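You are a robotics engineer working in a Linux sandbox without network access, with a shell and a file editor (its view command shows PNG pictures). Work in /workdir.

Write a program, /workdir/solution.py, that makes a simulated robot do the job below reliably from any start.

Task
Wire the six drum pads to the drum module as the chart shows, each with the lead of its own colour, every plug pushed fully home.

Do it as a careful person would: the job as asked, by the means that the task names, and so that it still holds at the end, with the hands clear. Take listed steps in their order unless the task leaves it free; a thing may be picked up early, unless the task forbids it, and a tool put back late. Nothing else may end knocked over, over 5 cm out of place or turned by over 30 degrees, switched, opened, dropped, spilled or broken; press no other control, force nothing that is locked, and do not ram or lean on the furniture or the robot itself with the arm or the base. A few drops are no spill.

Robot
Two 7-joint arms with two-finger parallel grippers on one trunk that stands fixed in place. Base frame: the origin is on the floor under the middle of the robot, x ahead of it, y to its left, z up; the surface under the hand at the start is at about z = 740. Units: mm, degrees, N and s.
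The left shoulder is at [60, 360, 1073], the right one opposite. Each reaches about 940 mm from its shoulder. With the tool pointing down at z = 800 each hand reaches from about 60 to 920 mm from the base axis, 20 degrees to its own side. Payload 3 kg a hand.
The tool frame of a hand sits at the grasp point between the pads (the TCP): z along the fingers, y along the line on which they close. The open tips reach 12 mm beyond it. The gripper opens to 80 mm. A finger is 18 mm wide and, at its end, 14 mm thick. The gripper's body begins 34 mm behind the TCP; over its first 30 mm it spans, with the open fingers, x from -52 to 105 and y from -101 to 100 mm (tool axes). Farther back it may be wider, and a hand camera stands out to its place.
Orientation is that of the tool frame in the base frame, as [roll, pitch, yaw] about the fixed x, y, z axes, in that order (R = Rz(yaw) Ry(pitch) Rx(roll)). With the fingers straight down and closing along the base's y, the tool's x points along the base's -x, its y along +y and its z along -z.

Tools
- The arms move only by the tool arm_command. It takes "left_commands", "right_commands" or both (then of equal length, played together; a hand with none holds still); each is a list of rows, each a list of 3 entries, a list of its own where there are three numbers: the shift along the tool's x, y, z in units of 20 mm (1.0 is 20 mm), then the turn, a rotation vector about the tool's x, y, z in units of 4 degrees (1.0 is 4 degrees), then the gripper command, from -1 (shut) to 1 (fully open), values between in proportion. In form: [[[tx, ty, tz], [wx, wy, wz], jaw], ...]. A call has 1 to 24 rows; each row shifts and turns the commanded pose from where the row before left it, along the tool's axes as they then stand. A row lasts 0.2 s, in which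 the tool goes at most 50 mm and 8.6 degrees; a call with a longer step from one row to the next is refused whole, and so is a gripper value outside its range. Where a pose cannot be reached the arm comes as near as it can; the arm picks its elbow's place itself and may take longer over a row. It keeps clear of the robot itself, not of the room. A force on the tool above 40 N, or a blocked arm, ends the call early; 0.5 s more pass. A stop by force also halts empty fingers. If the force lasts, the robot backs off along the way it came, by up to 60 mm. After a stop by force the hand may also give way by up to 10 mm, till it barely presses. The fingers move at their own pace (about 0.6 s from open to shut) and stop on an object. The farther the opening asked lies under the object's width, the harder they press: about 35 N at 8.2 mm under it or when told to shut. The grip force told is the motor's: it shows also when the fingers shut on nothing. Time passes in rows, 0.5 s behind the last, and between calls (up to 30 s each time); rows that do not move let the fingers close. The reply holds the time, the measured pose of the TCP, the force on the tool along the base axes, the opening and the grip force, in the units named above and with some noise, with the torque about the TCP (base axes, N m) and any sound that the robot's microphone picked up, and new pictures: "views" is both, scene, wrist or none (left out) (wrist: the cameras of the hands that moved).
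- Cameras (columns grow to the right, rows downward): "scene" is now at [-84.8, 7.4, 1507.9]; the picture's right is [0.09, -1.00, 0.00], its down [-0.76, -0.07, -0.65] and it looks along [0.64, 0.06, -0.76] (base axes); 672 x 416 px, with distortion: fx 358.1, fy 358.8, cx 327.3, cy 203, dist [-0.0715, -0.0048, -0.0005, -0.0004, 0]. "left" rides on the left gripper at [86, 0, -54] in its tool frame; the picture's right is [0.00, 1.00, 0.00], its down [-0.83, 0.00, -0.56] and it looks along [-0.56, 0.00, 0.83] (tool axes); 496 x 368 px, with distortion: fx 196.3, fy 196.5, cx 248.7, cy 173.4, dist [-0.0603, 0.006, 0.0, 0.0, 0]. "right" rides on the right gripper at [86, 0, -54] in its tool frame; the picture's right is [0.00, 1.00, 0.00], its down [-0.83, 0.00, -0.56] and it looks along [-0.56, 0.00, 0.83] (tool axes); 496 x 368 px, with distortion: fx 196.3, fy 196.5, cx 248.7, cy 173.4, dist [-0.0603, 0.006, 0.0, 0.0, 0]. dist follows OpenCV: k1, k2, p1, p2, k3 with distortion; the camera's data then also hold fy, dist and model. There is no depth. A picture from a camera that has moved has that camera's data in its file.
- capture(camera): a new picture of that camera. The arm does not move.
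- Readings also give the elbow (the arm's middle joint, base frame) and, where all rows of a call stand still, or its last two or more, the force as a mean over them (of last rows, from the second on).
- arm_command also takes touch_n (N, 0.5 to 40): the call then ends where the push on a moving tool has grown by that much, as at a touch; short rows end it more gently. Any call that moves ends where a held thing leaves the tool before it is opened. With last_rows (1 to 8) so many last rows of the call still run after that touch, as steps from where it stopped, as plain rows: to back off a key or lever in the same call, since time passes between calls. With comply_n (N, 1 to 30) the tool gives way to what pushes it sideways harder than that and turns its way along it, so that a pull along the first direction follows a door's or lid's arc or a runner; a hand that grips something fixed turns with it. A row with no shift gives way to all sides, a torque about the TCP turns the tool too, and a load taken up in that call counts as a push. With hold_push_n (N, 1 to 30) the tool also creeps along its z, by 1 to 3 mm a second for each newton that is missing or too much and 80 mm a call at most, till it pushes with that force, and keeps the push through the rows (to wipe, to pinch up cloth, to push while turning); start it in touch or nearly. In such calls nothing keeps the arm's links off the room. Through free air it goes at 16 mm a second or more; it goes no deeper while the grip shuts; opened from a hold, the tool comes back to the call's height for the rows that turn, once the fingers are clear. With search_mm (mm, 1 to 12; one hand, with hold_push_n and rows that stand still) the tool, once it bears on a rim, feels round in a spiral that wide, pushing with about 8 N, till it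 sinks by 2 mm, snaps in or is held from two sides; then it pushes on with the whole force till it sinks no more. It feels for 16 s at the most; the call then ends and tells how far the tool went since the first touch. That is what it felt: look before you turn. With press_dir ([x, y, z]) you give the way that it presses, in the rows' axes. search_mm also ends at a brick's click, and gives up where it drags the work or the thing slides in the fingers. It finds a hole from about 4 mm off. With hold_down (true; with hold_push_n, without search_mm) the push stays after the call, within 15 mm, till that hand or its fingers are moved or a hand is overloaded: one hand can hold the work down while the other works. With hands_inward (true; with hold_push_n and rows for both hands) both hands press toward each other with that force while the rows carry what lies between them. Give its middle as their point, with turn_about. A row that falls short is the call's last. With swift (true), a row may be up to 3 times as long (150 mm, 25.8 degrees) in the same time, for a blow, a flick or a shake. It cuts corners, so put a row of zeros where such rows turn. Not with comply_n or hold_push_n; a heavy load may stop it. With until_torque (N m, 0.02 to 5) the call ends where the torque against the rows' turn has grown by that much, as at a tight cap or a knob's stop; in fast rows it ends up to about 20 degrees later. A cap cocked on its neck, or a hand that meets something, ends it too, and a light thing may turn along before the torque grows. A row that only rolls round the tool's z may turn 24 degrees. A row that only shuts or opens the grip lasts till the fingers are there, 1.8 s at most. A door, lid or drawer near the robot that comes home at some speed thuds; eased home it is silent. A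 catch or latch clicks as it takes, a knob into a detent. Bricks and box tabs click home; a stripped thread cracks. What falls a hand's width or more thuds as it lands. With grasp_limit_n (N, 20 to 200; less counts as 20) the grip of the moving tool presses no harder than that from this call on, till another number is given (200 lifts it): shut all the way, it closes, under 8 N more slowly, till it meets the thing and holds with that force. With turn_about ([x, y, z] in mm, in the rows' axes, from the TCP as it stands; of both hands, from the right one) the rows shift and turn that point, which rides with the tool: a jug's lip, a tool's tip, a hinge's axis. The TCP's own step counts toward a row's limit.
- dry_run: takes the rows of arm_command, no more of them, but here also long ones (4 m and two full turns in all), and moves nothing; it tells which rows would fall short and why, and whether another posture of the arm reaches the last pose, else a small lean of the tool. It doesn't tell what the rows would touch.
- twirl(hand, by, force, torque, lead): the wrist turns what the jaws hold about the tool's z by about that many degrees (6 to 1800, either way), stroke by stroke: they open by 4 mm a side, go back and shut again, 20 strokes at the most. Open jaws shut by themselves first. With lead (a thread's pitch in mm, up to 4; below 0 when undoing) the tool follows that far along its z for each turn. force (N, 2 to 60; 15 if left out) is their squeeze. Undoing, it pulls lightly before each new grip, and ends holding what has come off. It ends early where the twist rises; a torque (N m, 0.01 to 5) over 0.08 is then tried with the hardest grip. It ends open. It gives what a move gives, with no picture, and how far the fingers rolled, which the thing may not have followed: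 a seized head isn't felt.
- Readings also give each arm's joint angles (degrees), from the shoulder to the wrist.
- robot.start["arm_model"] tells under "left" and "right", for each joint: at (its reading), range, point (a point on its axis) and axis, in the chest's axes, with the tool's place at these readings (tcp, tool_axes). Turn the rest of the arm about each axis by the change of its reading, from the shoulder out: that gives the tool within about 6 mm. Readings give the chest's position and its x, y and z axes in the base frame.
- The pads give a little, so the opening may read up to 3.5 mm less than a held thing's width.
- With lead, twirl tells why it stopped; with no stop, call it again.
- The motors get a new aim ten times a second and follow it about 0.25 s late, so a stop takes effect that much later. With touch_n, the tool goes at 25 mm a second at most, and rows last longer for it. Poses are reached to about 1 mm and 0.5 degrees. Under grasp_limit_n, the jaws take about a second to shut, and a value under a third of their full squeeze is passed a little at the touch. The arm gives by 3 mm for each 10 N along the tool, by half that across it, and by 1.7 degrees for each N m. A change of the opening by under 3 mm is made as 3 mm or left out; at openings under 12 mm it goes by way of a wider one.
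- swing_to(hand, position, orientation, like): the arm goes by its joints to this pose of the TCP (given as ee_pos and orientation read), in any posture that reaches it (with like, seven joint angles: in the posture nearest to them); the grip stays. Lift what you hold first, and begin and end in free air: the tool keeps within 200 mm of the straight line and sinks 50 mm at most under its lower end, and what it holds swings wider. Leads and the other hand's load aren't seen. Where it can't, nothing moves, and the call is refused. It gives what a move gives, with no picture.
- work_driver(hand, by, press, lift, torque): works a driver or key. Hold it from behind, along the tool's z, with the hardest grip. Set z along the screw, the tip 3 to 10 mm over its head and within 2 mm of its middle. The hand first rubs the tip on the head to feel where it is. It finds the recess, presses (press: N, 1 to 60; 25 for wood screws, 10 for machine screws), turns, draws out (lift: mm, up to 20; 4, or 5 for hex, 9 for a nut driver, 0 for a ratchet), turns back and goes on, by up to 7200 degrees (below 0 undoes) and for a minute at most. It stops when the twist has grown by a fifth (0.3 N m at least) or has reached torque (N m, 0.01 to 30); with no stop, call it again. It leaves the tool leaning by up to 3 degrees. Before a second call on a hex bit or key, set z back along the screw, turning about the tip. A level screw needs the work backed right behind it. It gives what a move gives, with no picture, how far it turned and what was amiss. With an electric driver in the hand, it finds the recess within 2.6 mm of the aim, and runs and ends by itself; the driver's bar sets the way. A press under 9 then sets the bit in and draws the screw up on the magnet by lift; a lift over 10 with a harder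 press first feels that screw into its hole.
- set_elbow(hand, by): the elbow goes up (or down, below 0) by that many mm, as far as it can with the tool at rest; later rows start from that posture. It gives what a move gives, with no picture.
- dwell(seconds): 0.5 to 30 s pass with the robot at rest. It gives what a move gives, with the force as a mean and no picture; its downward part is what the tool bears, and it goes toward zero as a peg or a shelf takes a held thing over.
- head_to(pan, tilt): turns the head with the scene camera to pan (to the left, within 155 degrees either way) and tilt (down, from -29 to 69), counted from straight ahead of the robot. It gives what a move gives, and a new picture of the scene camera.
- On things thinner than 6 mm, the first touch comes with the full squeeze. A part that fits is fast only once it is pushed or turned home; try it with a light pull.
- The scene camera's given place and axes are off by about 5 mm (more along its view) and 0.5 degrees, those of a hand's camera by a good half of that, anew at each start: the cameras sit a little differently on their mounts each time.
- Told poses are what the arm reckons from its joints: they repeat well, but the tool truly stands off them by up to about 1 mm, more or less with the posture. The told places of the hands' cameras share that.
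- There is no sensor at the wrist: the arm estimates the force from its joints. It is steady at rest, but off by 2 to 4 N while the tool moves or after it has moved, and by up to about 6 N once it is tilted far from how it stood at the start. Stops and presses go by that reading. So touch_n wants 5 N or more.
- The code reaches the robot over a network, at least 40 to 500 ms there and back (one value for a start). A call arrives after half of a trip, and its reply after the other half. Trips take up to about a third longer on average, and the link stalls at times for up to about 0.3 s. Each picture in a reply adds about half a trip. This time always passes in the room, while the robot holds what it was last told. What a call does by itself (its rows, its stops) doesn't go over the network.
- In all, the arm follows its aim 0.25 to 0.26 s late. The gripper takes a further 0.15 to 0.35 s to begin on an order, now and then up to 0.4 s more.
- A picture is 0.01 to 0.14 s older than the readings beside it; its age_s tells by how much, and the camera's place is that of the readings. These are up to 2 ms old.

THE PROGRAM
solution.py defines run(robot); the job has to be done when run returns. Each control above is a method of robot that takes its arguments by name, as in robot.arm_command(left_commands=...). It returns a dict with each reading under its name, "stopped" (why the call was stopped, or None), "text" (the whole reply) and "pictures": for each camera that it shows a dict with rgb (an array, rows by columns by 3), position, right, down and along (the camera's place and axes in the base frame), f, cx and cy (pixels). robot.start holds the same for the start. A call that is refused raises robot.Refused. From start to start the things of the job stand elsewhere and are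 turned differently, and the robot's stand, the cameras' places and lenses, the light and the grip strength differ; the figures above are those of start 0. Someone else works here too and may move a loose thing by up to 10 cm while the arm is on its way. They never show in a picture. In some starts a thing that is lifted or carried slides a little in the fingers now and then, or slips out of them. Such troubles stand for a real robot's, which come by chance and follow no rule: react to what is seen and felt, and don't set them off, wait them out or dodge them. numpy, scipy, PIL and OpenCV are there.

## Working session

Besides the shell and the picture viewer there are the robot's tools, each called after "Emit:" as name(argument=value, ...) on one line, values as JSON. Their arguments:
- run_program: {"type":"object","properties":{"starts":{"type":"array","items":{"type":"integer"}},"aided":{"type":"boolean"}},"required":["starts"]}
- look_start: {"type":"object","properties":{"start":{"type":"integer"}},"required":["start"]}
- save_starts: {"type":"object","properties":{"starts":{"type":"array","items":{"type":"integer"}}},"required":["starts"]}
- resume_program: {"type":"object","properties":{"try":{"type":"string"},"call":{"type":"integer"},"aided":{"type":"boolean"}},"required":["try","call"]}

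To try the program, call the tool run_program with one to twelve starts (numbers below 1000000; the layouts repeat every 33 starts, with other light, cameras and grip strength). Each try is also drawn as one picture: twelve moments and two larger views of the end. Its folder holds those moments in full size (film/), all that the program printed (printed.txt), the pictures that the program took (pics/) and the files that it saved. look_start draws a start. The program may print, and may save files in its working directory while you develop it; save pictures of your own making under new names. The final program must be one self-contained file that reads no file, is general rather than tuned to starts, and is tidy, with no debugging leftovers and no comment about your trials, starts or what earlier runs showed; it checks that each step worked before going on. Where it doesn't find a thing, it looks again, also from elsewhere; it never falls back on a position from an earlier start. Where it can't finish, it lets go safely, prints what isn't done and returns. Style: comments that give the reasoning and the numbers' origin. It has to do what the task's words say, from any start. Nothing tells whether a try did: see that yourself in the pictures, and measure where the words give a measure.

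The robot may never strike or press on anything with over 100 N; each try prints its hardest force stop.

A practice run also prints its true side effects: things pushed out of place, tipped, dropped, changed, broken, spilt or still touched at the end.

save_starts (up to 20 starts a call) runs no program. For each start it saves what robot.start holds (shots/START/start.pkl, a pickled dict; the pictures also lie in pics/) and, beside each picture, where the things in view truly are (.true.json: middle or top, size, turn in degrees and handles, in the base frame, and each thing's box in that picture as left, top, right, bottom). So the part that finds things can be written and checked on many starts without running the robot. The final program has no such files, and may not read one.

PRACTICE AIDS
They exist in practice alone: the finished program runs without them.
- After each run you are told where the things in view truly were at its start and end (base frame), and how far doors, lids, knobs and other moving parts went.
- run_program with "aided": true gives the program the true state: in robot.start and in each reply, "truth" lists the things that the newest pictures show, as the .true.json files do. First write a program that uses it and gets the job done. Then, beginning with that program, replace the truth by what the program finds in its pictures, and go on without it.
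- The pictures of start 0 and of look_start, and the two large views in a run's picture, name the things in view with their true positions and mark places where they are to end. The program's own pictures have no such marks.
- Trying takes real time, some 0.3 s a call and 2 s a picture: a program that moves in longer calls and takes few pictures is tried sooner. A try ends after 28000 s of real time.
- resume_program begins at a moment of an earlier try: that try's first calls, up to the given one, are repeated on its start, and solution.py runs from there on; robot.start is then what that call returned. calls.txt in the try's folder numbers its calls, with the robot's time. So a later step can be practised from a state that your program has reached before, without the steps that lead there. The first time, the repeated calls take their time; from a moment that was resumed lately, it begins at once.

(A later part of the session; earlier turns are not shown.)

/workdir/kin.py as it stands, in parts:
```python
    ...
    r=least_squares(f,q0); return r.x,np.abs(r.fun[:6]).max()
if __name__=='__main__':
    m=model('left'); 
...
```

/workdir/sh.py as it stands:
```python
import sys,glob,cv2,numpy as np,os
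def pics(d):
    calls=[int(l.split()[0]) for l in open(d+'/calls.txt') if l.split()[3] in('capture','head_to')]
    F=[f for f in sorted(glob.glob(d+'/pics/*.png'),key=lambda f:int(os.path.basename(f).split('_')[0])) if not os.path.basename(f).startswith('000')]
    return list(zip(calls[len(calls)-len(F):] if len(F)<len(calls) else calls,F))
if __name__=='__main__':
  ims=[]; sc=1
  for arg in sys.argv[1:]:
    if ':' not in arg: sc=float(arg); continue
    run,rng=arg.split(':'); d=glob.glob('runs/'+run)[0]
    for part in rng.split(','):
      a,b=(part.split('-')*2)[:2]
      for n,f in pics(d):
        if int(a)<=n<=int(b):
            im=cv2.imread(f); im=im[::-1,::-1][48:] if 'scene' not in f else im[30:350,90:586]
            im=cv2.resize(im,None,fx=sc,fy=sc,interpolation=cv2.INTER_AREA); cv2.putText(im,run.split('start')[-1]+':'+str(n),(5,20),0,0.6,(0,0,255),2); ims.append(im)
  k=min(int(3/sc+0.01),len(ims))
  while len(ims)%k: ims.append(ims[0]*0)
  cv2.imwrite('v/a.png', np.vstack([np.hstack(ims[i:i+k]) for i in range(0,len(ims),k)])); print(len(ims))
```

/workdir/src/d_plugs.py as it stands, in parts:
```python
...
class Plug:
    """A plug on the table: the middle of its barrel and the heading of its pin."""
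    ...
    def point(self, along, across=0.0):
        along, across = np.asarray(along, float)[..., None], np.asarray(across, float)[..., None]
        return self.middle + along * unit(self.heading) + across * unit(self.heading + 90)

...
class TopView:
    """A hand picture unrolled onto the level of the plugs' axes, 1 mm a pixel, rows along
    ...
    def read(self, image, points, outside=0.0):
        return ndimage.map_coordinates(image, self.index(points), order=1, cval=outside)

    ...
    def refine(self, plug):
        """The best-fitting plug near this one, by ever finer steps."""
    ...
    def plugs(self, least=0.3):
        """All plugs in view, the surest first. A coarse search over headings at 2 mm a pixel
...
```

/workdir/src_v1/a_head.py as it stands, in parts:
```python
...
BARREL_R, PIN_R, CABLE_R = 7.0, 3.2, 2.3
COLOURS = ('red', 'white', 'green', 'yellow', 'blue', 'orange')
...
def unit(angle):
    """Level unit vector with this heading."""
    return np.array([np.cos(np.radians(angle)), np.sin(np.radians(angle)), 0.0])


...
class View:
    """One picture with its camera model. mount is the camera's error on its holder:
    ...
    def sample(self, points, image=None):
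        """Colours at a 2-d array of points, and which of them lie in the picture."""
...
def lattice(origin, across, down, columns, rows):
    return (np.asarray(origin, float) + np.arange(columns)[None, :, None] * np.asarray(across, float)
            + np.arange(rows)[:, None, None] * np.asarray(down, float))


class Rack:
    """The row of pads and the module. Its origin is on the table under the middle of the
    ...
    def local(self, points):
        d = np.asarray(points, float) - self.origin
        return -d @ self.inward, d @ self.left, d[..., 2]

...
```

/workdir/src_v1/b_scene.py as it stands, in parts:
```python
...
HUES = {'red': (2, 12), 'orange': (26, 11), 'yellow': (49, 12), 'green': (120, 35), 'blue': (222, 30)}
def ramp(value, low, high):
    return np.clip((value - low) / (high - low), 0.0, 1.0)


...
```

View /workdir/v/a.png

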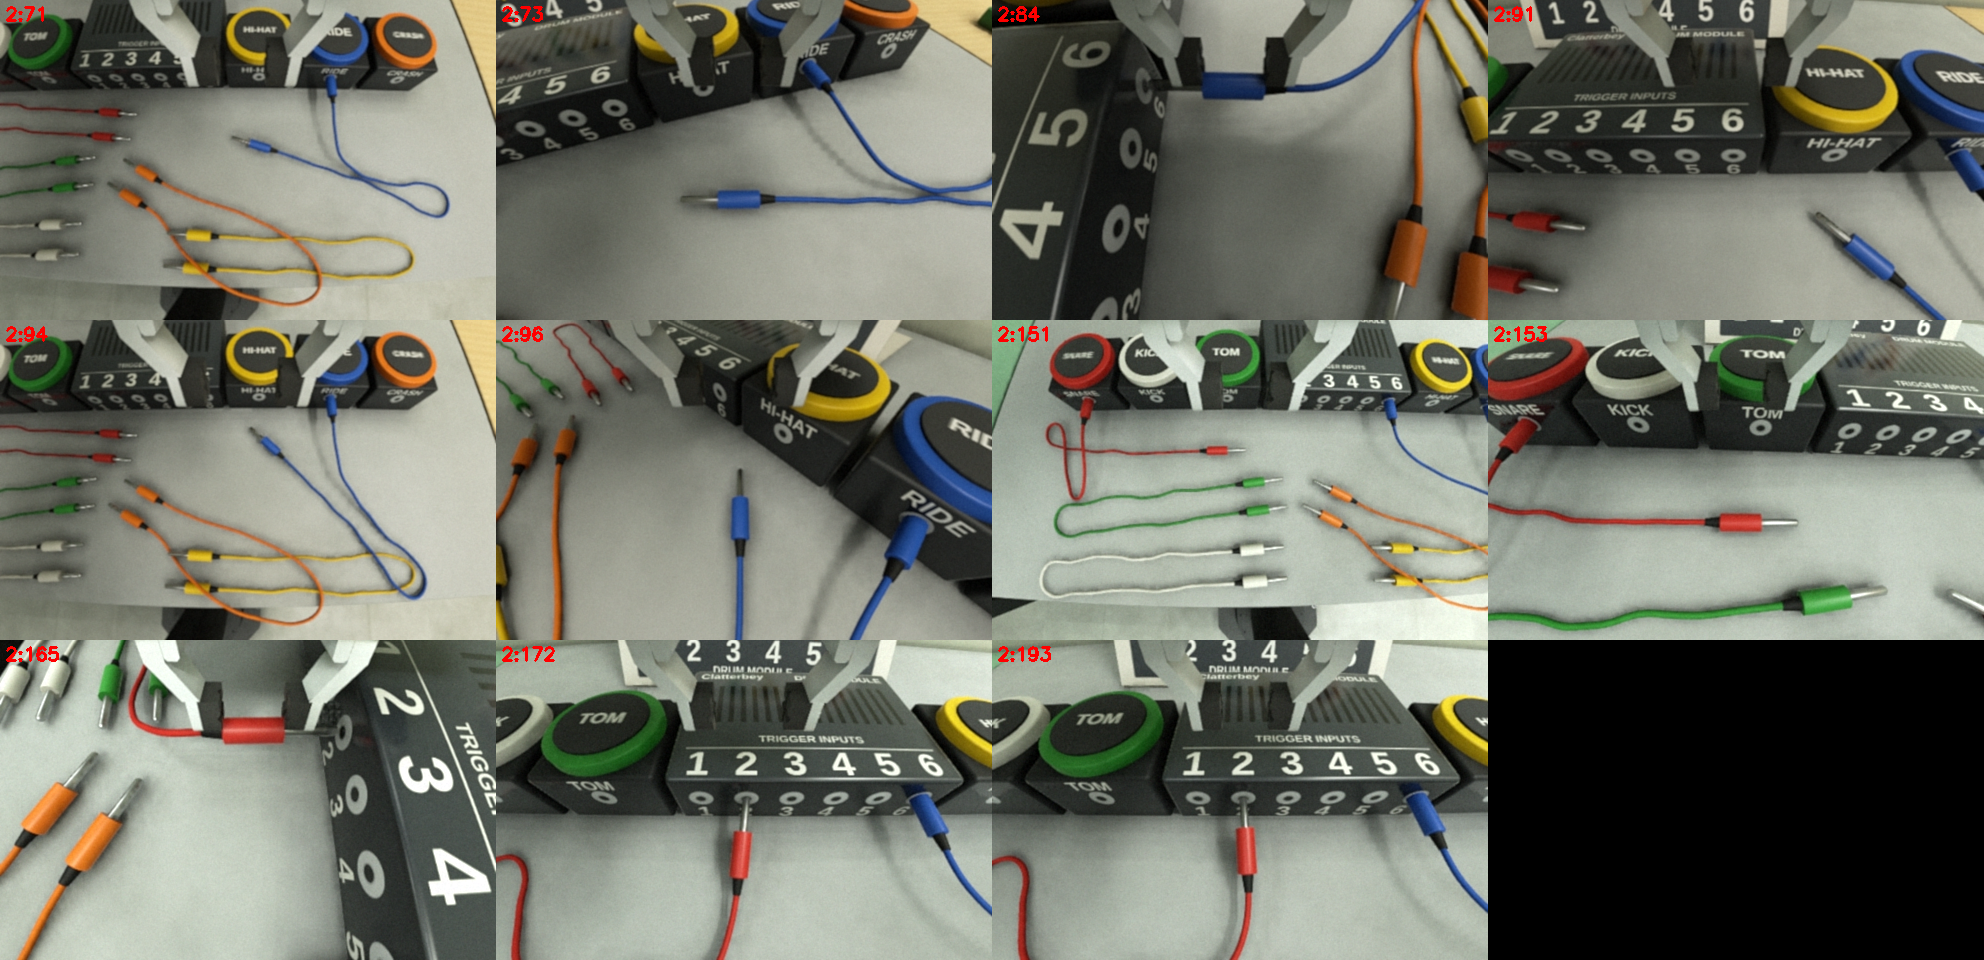

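```bash
cd /workdir && cat dev.py ed.py mk.sh; grep -h " rack " runs/019_start2/log.txt; cat runs/019_start2/pics/$(ls runs/019_start2/pics | grep left.json | sed -n 5p) | head -c 600; cat exC.py | head -30
```

```text
import pickle,glob,json,sys,time
for f in sorted(glob.glob('/workdir/src/[a-f]_*.py')): exec(compile(open(f).read(),f,'exec'))
S12=[0,5,7,12,13,15,20,24,25,29,30,32]
def log11(s): return pickle.load(open(f'/workdir/runs/011_start{s}/log.pkl','rb'))
np.set_printoptions(precision=2,suppress=True,linewidth=200)
def sub(path, old, new, count=1):
    s=open(path).read(); assert old in s, (path, old[:50]); open(path,'w').write(s.replace(old,new,count))
def between(path, a, b, new):
    s=open(path).read(); i=s.index(a); j=s.index(b,i) if b else len(s); open(path,'w').write(s[:i]+new+s[j:])
D,E,F,G='src/d_plugs.py','src/e_arm.py','src/f_grips.py','src/g_job.py'
#!/bin/bash
# experiment: library + given run()
cd /workdir; cat src/[a-g]_*.py $1 src/z_dev.py | python -c "
import sys
s=sys.stdin.read().replace(\"model = robot.start['arm_model'][side]\",\"model = robot.start.get('arm_model',{side:{'point':[[60,360*self.sign,0]],'range':[[-209,119]]*7}})[side]\")
open('solution.py','w').write(s)"
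   31 c15 right rack [571.2 -15.  740.5] -0.07663734265503705 [-1.6 -0.5  2.   0.  -0.2 -0.1] 0.08834055160284038
   54 c29 left rack [569.9 -16.1 741.2] -0.001540469089065083 [ 3.6  1.3  0.5 -0.2 -0.1 -0.2] 0.07710651483169784
{"position": [445.7, -42.3, 880.6], "right": [-0.571, 0.8209, -0.0014], "down": [0.5649, 0.3942, 0.7249], "along": [0.5957, 0.413, -0.6888], "f": 196.3, "cx": 248.7, "cy": 173.4, "fy": 196.5, "dist": [-0.0603, 0.006, 0.0, 0.0, 0], "model": "radial", "age_s": 0.02}
def run(robot):
    job = Job(robot)
    arm = job.arms[1]; rack = arm.rack = Rack(619.6, 84.3, 739.9, -0.114); arm.mount = np.array([0.3, 1.7, -4.4, 0, -0.2, -0.1])
    arm.opening = 20.0
    p0, yaw, lean = arm.place.copy(), rack.yaw - 90, -14.0
    say(p0, arm.yaw, arm.lean)
    arm.look()
    for dy, dz in [(0, 0), (0, 1), (0, 2), (0, 3), (0, 4), (0, -1), (0, -2), (1, 1.5), (2, 1.5), (3, 1.5), (-1, 1.5), (-2, 1.5), (-3, 1.5), (0, 0)]:
        arm.settle(p0 + (3, dy, dz), yaw, lean, pace=5)
        a = arm.place - p0
        t = arm.slide(rack.inward, [1.0] * 19, touch_n=12)
        say((dy, dz), a, '->', arm.place - p0 - (6, 0, 0), arm.force, arm.gap, bool(t))
        arm.slide(-rack.inward, [(arm.place[0] - p0[0] - 2) / 4] * 4 + [0])
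    arm.settle(p0, yaw, lean, pace=5)
    arm.look()
```

```bash
cd /workdir && cat > looks.py <<'E'
# rebuilds the close looks / surveys of past runs
from dev import *
import re, sh
from PIL import Image
def say(*a): pass
def racks(d):
    out={}
    for l in open(d+'/log.txt'):
        m=re.search(r'(left|right) rack \[(.*?)\] (\S+) \[(.*?)\]',l)
        if m: out[m[1]]=(Rack(*map(float,m[2].split()),float(m[3])),np.array(m[4].split(),float))
    return out
def view(d,call,R=None):
    R=R or racks(d)
    f=dict(sh.pics(d))[call]; p=json.load(open(f[:-4]+'.json')); p['rgb']=np.array(Image.open(f).convert('RGB'))
    rack,mount=R['left' if 'left' in f else 'right']
    return View(p,mount),rack
def closes(d):
    colour=None
    for l in open(d+'/log.txt'):
        w=l.split()
        if len(w)>3 and w[2] in COLOURS: colour=w[2]
        if len(w)>3 and w[2]=='close':
            m=re.search(r'\[(.*?)\] (\S+)',l); yield int(w[1][1:]),colour,[float(x) for x in m[1].split()],float(m[2])
E
cat > t12.py <<'E'
from looks import *
from multiprocessing import Pool
def job(d):
    R=racks(d); out=[]
    for call,colour,(b,a),h in closes(d):
        v,rack=view(d,call,R); mid=rack.point(b,a,BARREL_R)
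        top=TopView(v,rack,mid,100,100); plug=top.refine(Plug(colour,mid,h))
        out.append((d[5:].replace('_start',':')+':'+str(call),colour,v,rack,plug))
    return out
if __name__=='__main__':
    L=sum(Pool(8).map(job,sorted(glob.glob('runs/019_*')+glob.glob('runs/017_*'))),[]); pickle.dump(L,open('closes.pkl','wb')); print(len(L))
E
nproc; time python t12.py
```

```text
2
236
real	0m6.685s
user	0m10.736s
sys	0m1.132s
```

```bash
cd /workdir && cat > t13.py <<'E'
from looks import *
L=pickle.load(open('closes.pkl','rb'))
rows=[]
for name,colour,v,rack,plug in L:
    top=TopView(v,rack,plug.middle,100,100)
    def strip(img,a0,a1,c0,c1):
        a,c=np.meshgrid(np.arange(a0,a1+.1),np.arange(c0,c1+.1),indexing='ij'); return top.read(img,plug.point(a,c))
    foreign=np.float32(np.clip(sum(top.tint[n] for n in HUES if n!=colour),0,1))
    own=top.tint[colour] if colour!='white' else foreign*0
    col=np.float32(np.clip(sum(top.tint[n] for n in HUES),0,1))
    white=np.float32(top.cable*(1-ramp(col,0.1,0.4)))
    fb=strip(foreign,-14,15,-5,5).sum(); fp=strip(foreign,16,44,-3,3).sum(); op=strip(own,20,44,-3,3).sum()
    ft=strip(foreign,-27,-15,-4,4).sum()
    wl,wr=strip(white,-14,44,10,13).sum(),strip(white,-14,44,-13,-10).sum()
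    ol,orr=strip(own,-14,44,10,13).sum(),strip(own,-14,44,-13,-10).sum()
    f=np.array([fb,fp,op,ft,min(wl,wr),min(ol,orr)])
    crop=v.sample(lattice(plug.point(-55,25),unit(plug.heading)*0.6,-unit(plug.heading+90)*0.6,190,84))[0]
    rows.append((name,colour,f,np.uint8(crop)))
rows.sort(key=lambda r:-r[2].sum())
ims=[]
for name,colour,f,crop in rows[:70]:
    im=np.vstack([crop[...,::-1],np.full((28,190,3),255,np.uint8)]); cv2.putText(im,name[1:],(2,95),0,0.4,(0,0,0),1); cv2.putText(im,' '.join('%.0f'%x for x in f),(2,109),0,0.42,(0,0,200),1); ims.append(im)
cv2.imwrite('v/a.png',np.vstack([np.hstack(ims[i:i+10]) for i in range(0,70,10)]))
E
python t13.py
```

```text
(no output)
```

View /workdir/v/a.png

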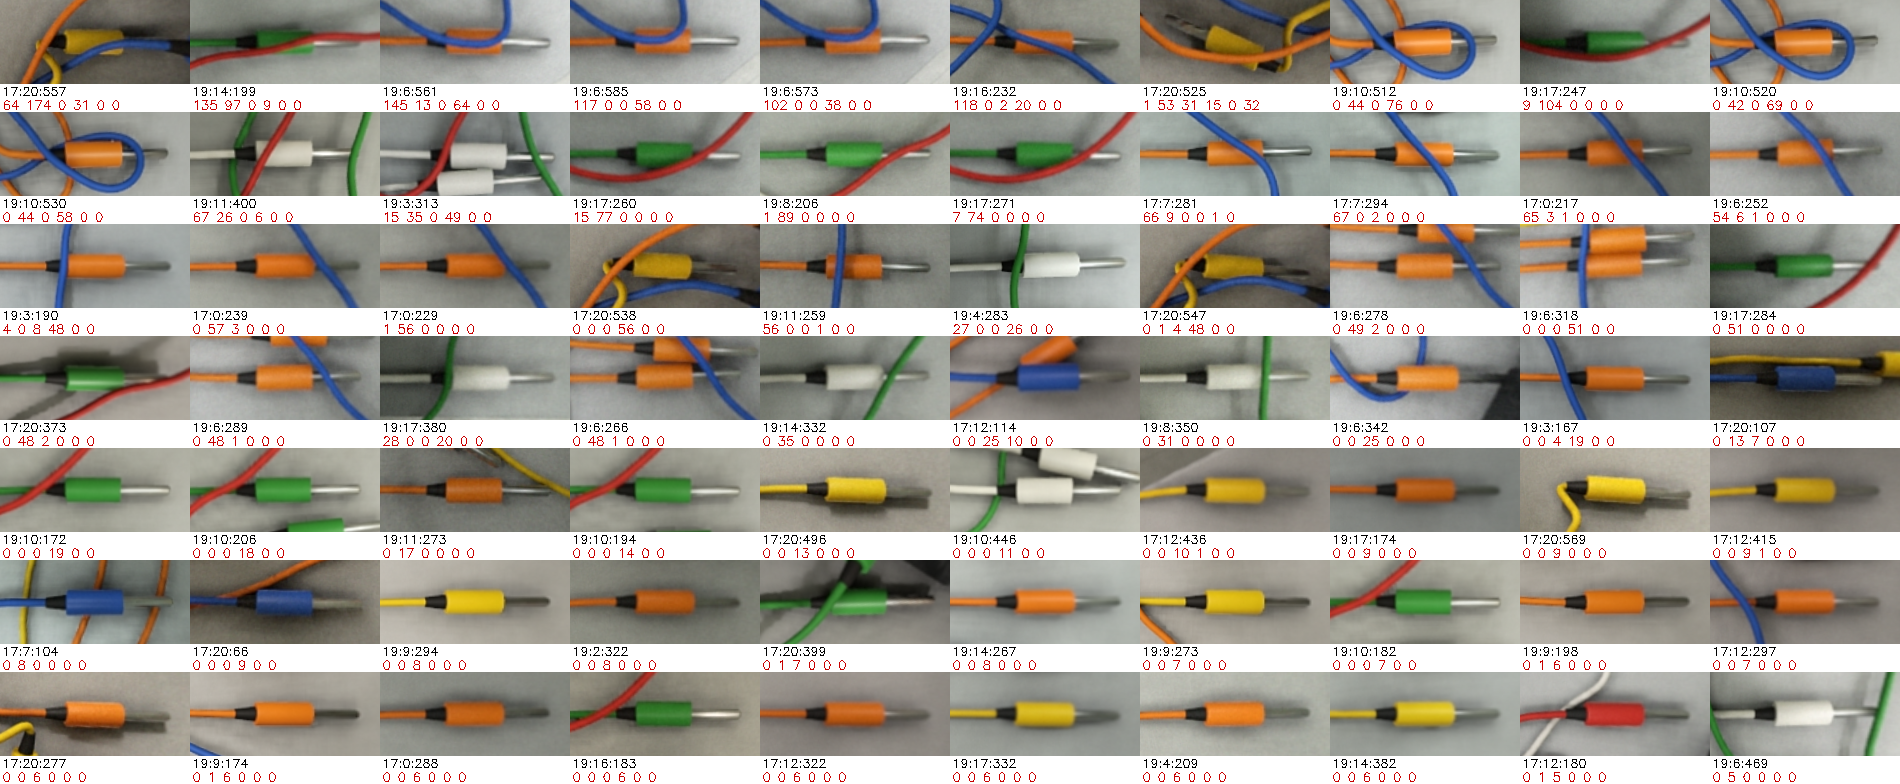

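```bash
cd /workdir && cat > t14.py <<'E'
from looks import *
d='runs/019_start2'
for call in (212,233,235,238,240,242,652):
    try: v,rack=view(d,call)
    except KeyError: continue
    top=TopView(v,rack,rack.point(160,rack.local(v.place)[1],0),170,360)
    print(call,[(p.colour[0],*np.round(rack.local(p.middle)[:2]).astype(int).tolist(),round(p.heading),round(p.score,2)) for p in top.plugs(0.03) if p.score<0.45])
E
python t14.py
```

```text
212 [('y', 271, -88, 89, 0.39), ('w', 289, 373, -86, 0.27), ('r', 42, 411, -168, 0.26), ('r', 42, 48, 169, 0.25), ('b', 43, -120, -169, 0.24), ('g', 127, 131, -79, 0.21), ('o', 261, -85, -91, 0.19), ('o', 223, -191, -117, 0.16), ('y', 277, -128, 90, 0.16), ('r', 126, 157, 100, 0.15)]
233 [('y', 271, -88, 89, 0.41), ('r', 42, 411, -168, 0.26), ('r', 42, 48, 168, 0.26), ('b', 42, -120, -169, 0.24), ('w', 288, 338, -89, 0.23), ('w', 290, 359, -91, 0.22), ('g', 126, 130, -80, 0.21), ('g', 41, 177, 170, 0.18), ('o', 261, -85, -91, 0.18), ('y', 271, -192, -81, 0.17), ('r', 116, 175, -112, 0.16), ('o', 223, -193, -117, 0.16), ('r', 125, 158, 99, 0.15)]
235 [('o', 182, 12, 58, 0.43), ('w', 286, 293, 42, 0.33), ('o', 145, -8, 55, 0.3), ('w', 308, 161, -25, 0.28), ('r', 43, 29, 170, 0.25), ('r', 41, 391, -169, 0.24), ('w', 286, 326, -90, 0.23), ('g', 41, 157, 168, 0.18), ('r', 126, 151, 100, 0.17)]
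238 [('w', 283, -55, -18, 0.28), ('w', 288, -83, 41, 0.27), ('r', 43, 72, -178, 0.26), ('b', 42, -292, 168, 0.26), ('g', 42, 199, -172, 0.25), ('b', 42, -92, -169, 0.24), ('g', 128, 131, -83, 0.21), ('b', 200, -313, 60, 0.21), ('y', 245, -395, 153, 0.2), ('y', 270, -236, 82, 0.17), ('r', 110, 188, 59, 0.16), ('g', 131, 217, -38, 0.14), ('b', 225, -389, -98, 0.14), ('r', 108, 111, 141, 0.13)]
240 [('b', 43, -304, 165, 0.26), ('r', 42, 64, 168, 0.25), ('g', 42, 192, 172, 0.25), ('b', 42, -105, -168, 0.24), ('w', 285, 299, 98, 0.2), ('g', 127, 131, -81, 0.2), ('b', 189, -319, -120, 0.17), ('y', 270, -237, 82, 0.17), ('r', 122, 162, -108, 0.15), ('r', 148, 348, 131, 0.15), ('r', 55, 277, -31, 0.14)]
242 [('y', 226, -92, 85, 0.41), ('y', 270, -80, -111, 0.35), ('r', 42, 406, -168, 0.26), ('r', 42, 43, 169, 0.26), ('b', 43, -118, 176, 0.25), ('w', 288, 157, -19, 0.24), ('w', 288, 339, -89, 0.22), ('g', 126, 130, -80, 0.2), ('g', 41, 171, 170, 0.16), ('r', 126, 156, 99, 0.15)]
652 [('w', 42, 95, -171, 0.31), ('w', 44, 310, 177, 0.31), ('b', 42, -303, 161, 0.27), ('y', 245, -160, -4, 0.27), ('y', 42, -184, 169, 0.25), ('w', 215, -157, -131, 0.25), ('o', 42, -56, 168, 0.25), ('r', 42, 64, 169, 0.24), ('g', 43, 191, 174, 0.24), ('y', 42, 22, 178, 0.24), ('b', 42, -97, 174, 0.24), ('r', 147, 348, 130, 0.17), ('r', 66, 290, -21, 0.16), ('o', 222, -271, -52, 0.16)]
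```

```bash
cd /workdir && python - <<'E'
import glob,re,collections
for d in sorted(glob.glob('runs/019_*')):
    L=[l.split() for l in open(d+'/log.txt') if ' socket ' in l and 'out' in l and 'SETBACK' not in l]
    by=collections.defaultdict(list)
    for w in L: by[w[1]].append(w)
    c=collections.defaultdict(collections.Counter)
    for g in by.values():
        if len(g)==1 and float(g[0][5])<8: c[g[0][3]][g[0][5]]+=1
    print(d[-7:], {k:dict(v) for k,v in c.items()})
E
grep -h "  push" runs/019_start3/log.txt | grep snap | cut -c1-90 | head -14
```

```text
start10 {'170.0': {'-0.0': 1, '1.0': 2, '1.1': 6}, '-390.0': {'-0.0': 1}, '-170.0': {'1.9': 14, '1.1': 2}}
start11 {'390.0': {'-0.0': 15, '0.2': 1}}
start14 {'-18.0': {'3.0': 4}, '18.0': {'3.0': 8, '3.2': 2, '3.8': 6, '4.0': 6, '3.6': 1}, '54.0': {'1.1': 4, '0.9': 2}, '-170.0': {'1.0': 11, '1.1': 5}}
start16 {'-390.0': {'5.2': 1}, '-170.0': {'1.1': 5, '0.9': 1, '1.9': 1, '1.0': 1}}
start17 {'-170.0': {'1.0': 8, '0.9': 2, '1.9': 1, '1.1': 5}}
start18 {'170.0': {'0.8': 1, '0.0': 8, '1.0': 3, '-0.0': 2, '0.2': 2}}
_start2 {'-90.0': {'0.0': 1}, '170.0': {'0.2': 1, '1.0': 6, '1.1': 2, '0.9': 4, '-0.0': 3}, '-170.0': {'1.1': 12, '1.9': 2, '0.9': 2}}
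_start3 {}
_start4 {'-170.0': {'0.9': 3, '1.1': 8, '1.0': 4, '1.9': 1}}
_start6 {'-390.0': {'-0.0': 1}, '-170.0': {'1.0': 5, '1.1': 9, '0.9': 2}}
_start8 {'-18.0': {'0.0': 1}, '-170.0': {'1.0': 4, '1.1': 11, '0.9': 1}}
_start9 {'-90.0': {'0.9': 8, '1.0': 7, '1.1': 1}, '170.0': {'0.8': 5, '1.0': 6, '0.9': 1, '0.0': 2, '0.2': 2}}
  102 c60   push 2.0 [18.1 -1.3 41. ] [-20.5  -2.5   3.9] 13.1 snap 
  157 c92   push 2.0 [19.3 -0.8 41. ] [-20.4   1.7   3.9] 13.1 snap 
  215 c125   push 2.0 [19.7  0.  41. ] [-19.6  -0.2   4. ] 13.1 snap 
  270 c159   push 2.0 [18.4  0.3 40. ] [-19.4  -1.9   3.1] 12.9 snap 
  310 c182   push 2.0 [13.5  0.3 41.2] [-18.9   0.3   4.5] 12.9 snap 
  350 c205   push 2.0 [14.9  0.2 40.8] [-18.6  -3.2   3.5] 12.9 snap 
  396 c229   push 2.0 [19.2 -1.1 41.1] [-18.1   1.1   1.4] 12.9 snap 
  434 c251   push -0.0 [20.8 -0.9 41.4] [-10.   -0.4   2.1] 13.1 snap 
  481 c277   push 2.0 [17.2  0.2 41.3] [-20.3  -0.2   5.3] 13.1 snap 
  518 c298   push -0.0 [18.7  0.4 41.4] [-9.6 -0.6 -0.6] 12.9 snap 
  586 c336   push 2.0 [19.2 -1.5 40.1] [-11.4   1.1  -0.2] 12.9 snap 
  624 c357   push 2.0 [18.6 -1.  40.9] [-20.1  -0.5   3.2] 13.1 snap 
```

```bash
cd /workdir && awk '$1>=251 && $1<=262 || $1>=278 && $1<=293' runs/019_start16/calls.log | sed -E 's/\[[^]]*\] ([0-9.]+) (stopped|None)/\1 \2/; s/\{[^}]*\}//' | cut -c1-135; python sh.py '019_start16:283-296' 0.75
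```

```text
251 arm_command  right 15 [700.3, -355.8, 778.8] [-179.8, 2.4, -180.0] [-21.3, 5.6, 5.2] 12.9 449.4 None None
252 arm_command  right 17 [701.8, -355.7, 779.8] [-179.7, -6.5, 179.9] [-20.3, 4.7, 1.1] 12.9 453.5 None None
253 arm_command  right 19 [702.1, -355.5, 778.0] [-179.8, 4.7, 180.0] [-22.9, 5.3, 6.8] 12.9 458.0 None None
254 arm_command  right 1 [701.6, -355.3, 777.4] [-179.8, 4.4, 180.0] [-0.4, 1.4, -0.3] 22.8 460.1 None None
255 arm_command  right 5 [705.3, -355.5, 800.3] [179.7, 4.3, 179.7] [0.9, 6.1, -19.9] 22.3 461.8 None None
256 arm_command  right 2 [699.1, -354.7, 824.1] [179.0, 2.9, 179.7] [0.2, 1.1, -8.4] 23.0 463.1 stopped in row 2 (right hand): the forc
257 arm_command  right 2 [697.4, -353.0, 831.6] [178.6, 2.1, 179.9] [4.8, 4.2, -35.5] 22.6 464.2 None None
258 arm_command  right 1 [695.3, -351.1, 829.7] [178.0, 1.3, 180.0] [3.3, 1.3, -15.1] 23.0 465.3 stopped in row 1 (right hand): the for
259 arm_command  right 2 [710.0, -353.4, 830.6] [179.1, -1.7, -179.9] [-4.6, 1.8, -13.5] 22.8 466.4 stopped in row 2 (right hand): the 
260 arm_command  right 1 [707.4, -352.5, 832.9] [178.7, -2.4, -179.7] [-2.6, 4.4, -32.3] 22.6 467.3 None None
261 arm_command  right 1 [704.8, -351.2, 832.1] [178.1, -3.2, -179.7] [0.0, 1.2, -14.5] 23.0 468.4 stopped in row 1 (right hand): the f
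262 arm_command  right 3 [711.2, -352.7, 830.1] [179.2, -2.8, -180.0] [-3.5, 2.4, -10.1] 22.8 469.6 stopped in row 3 (right hand): the 
278 arm_command  right 1 [709.0, -352.9, 834.2] [179.1, -3.4, 179.9] [-0.9, 3.1, -27.7] 22.6 486.9 None None
279 arm_command  right 1 [705.0, -352.3, 832.9] [178.5, -4.3, -179.9] [0.8, 1.0, -14.0] 22.8 488.0 stopped in row 1 (right hand): the f
280 arm_command  right 8 [688.9, -323.1, 838.7] [179.2, -7.2, 179.5] [2.9, -3.7, -9.6] 23.5 489.2 stopped in row 3 (right hand): the fo
281 arm_command  right 2 [685.0, -325.8, 861.6] [178.5, -8.4, 179.5] [-0.6, -1.4, -11.3] 23.3 491.1 stopped in row 2 (right hand): the 
282 swing_to 
283 capture 
284 arm_command  right 6 [608.7, -238.4, 844.9] [179.7, 0.2, 168.9] [9.8, -13.5, -11.6] 24.8 495.9 None None
285 arm_command  right 3 [603.7, -233.0, 845.8] [-179.6, 0.2, 169.1] [1.7, 0.7, 0.4] 23.3 497.9 None None
286 capture 
287 arm_command  right 8 [610.8, -196.3, 877.1] [179.3, -6.5, 173.8] [4.3, -1.0, -3.1] 23.5 500.5 stopped in row 4 (right hand): the fo
288 arm_command  right 1 [613.0, -197.2, 885.6] [179.3, -6.5, 173.9] [8.4, -2.8, -10.8] 23.6 501.4 None None
289 swing_to 
290 capture 
291 arm_command  right 8 [702.7, -419.6, 845.6] [-179.9, -0.5, -172.7] [0.6, 0.0, 0.4] 22.8 507.6 None None
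292 capture 
293 arm_command  right 2 [668.0, -420.0, 830.0] [-179.9, -0.1, -171.7] [1.3, -0.3, 1.9] 41.8 509.9 None None
4
```

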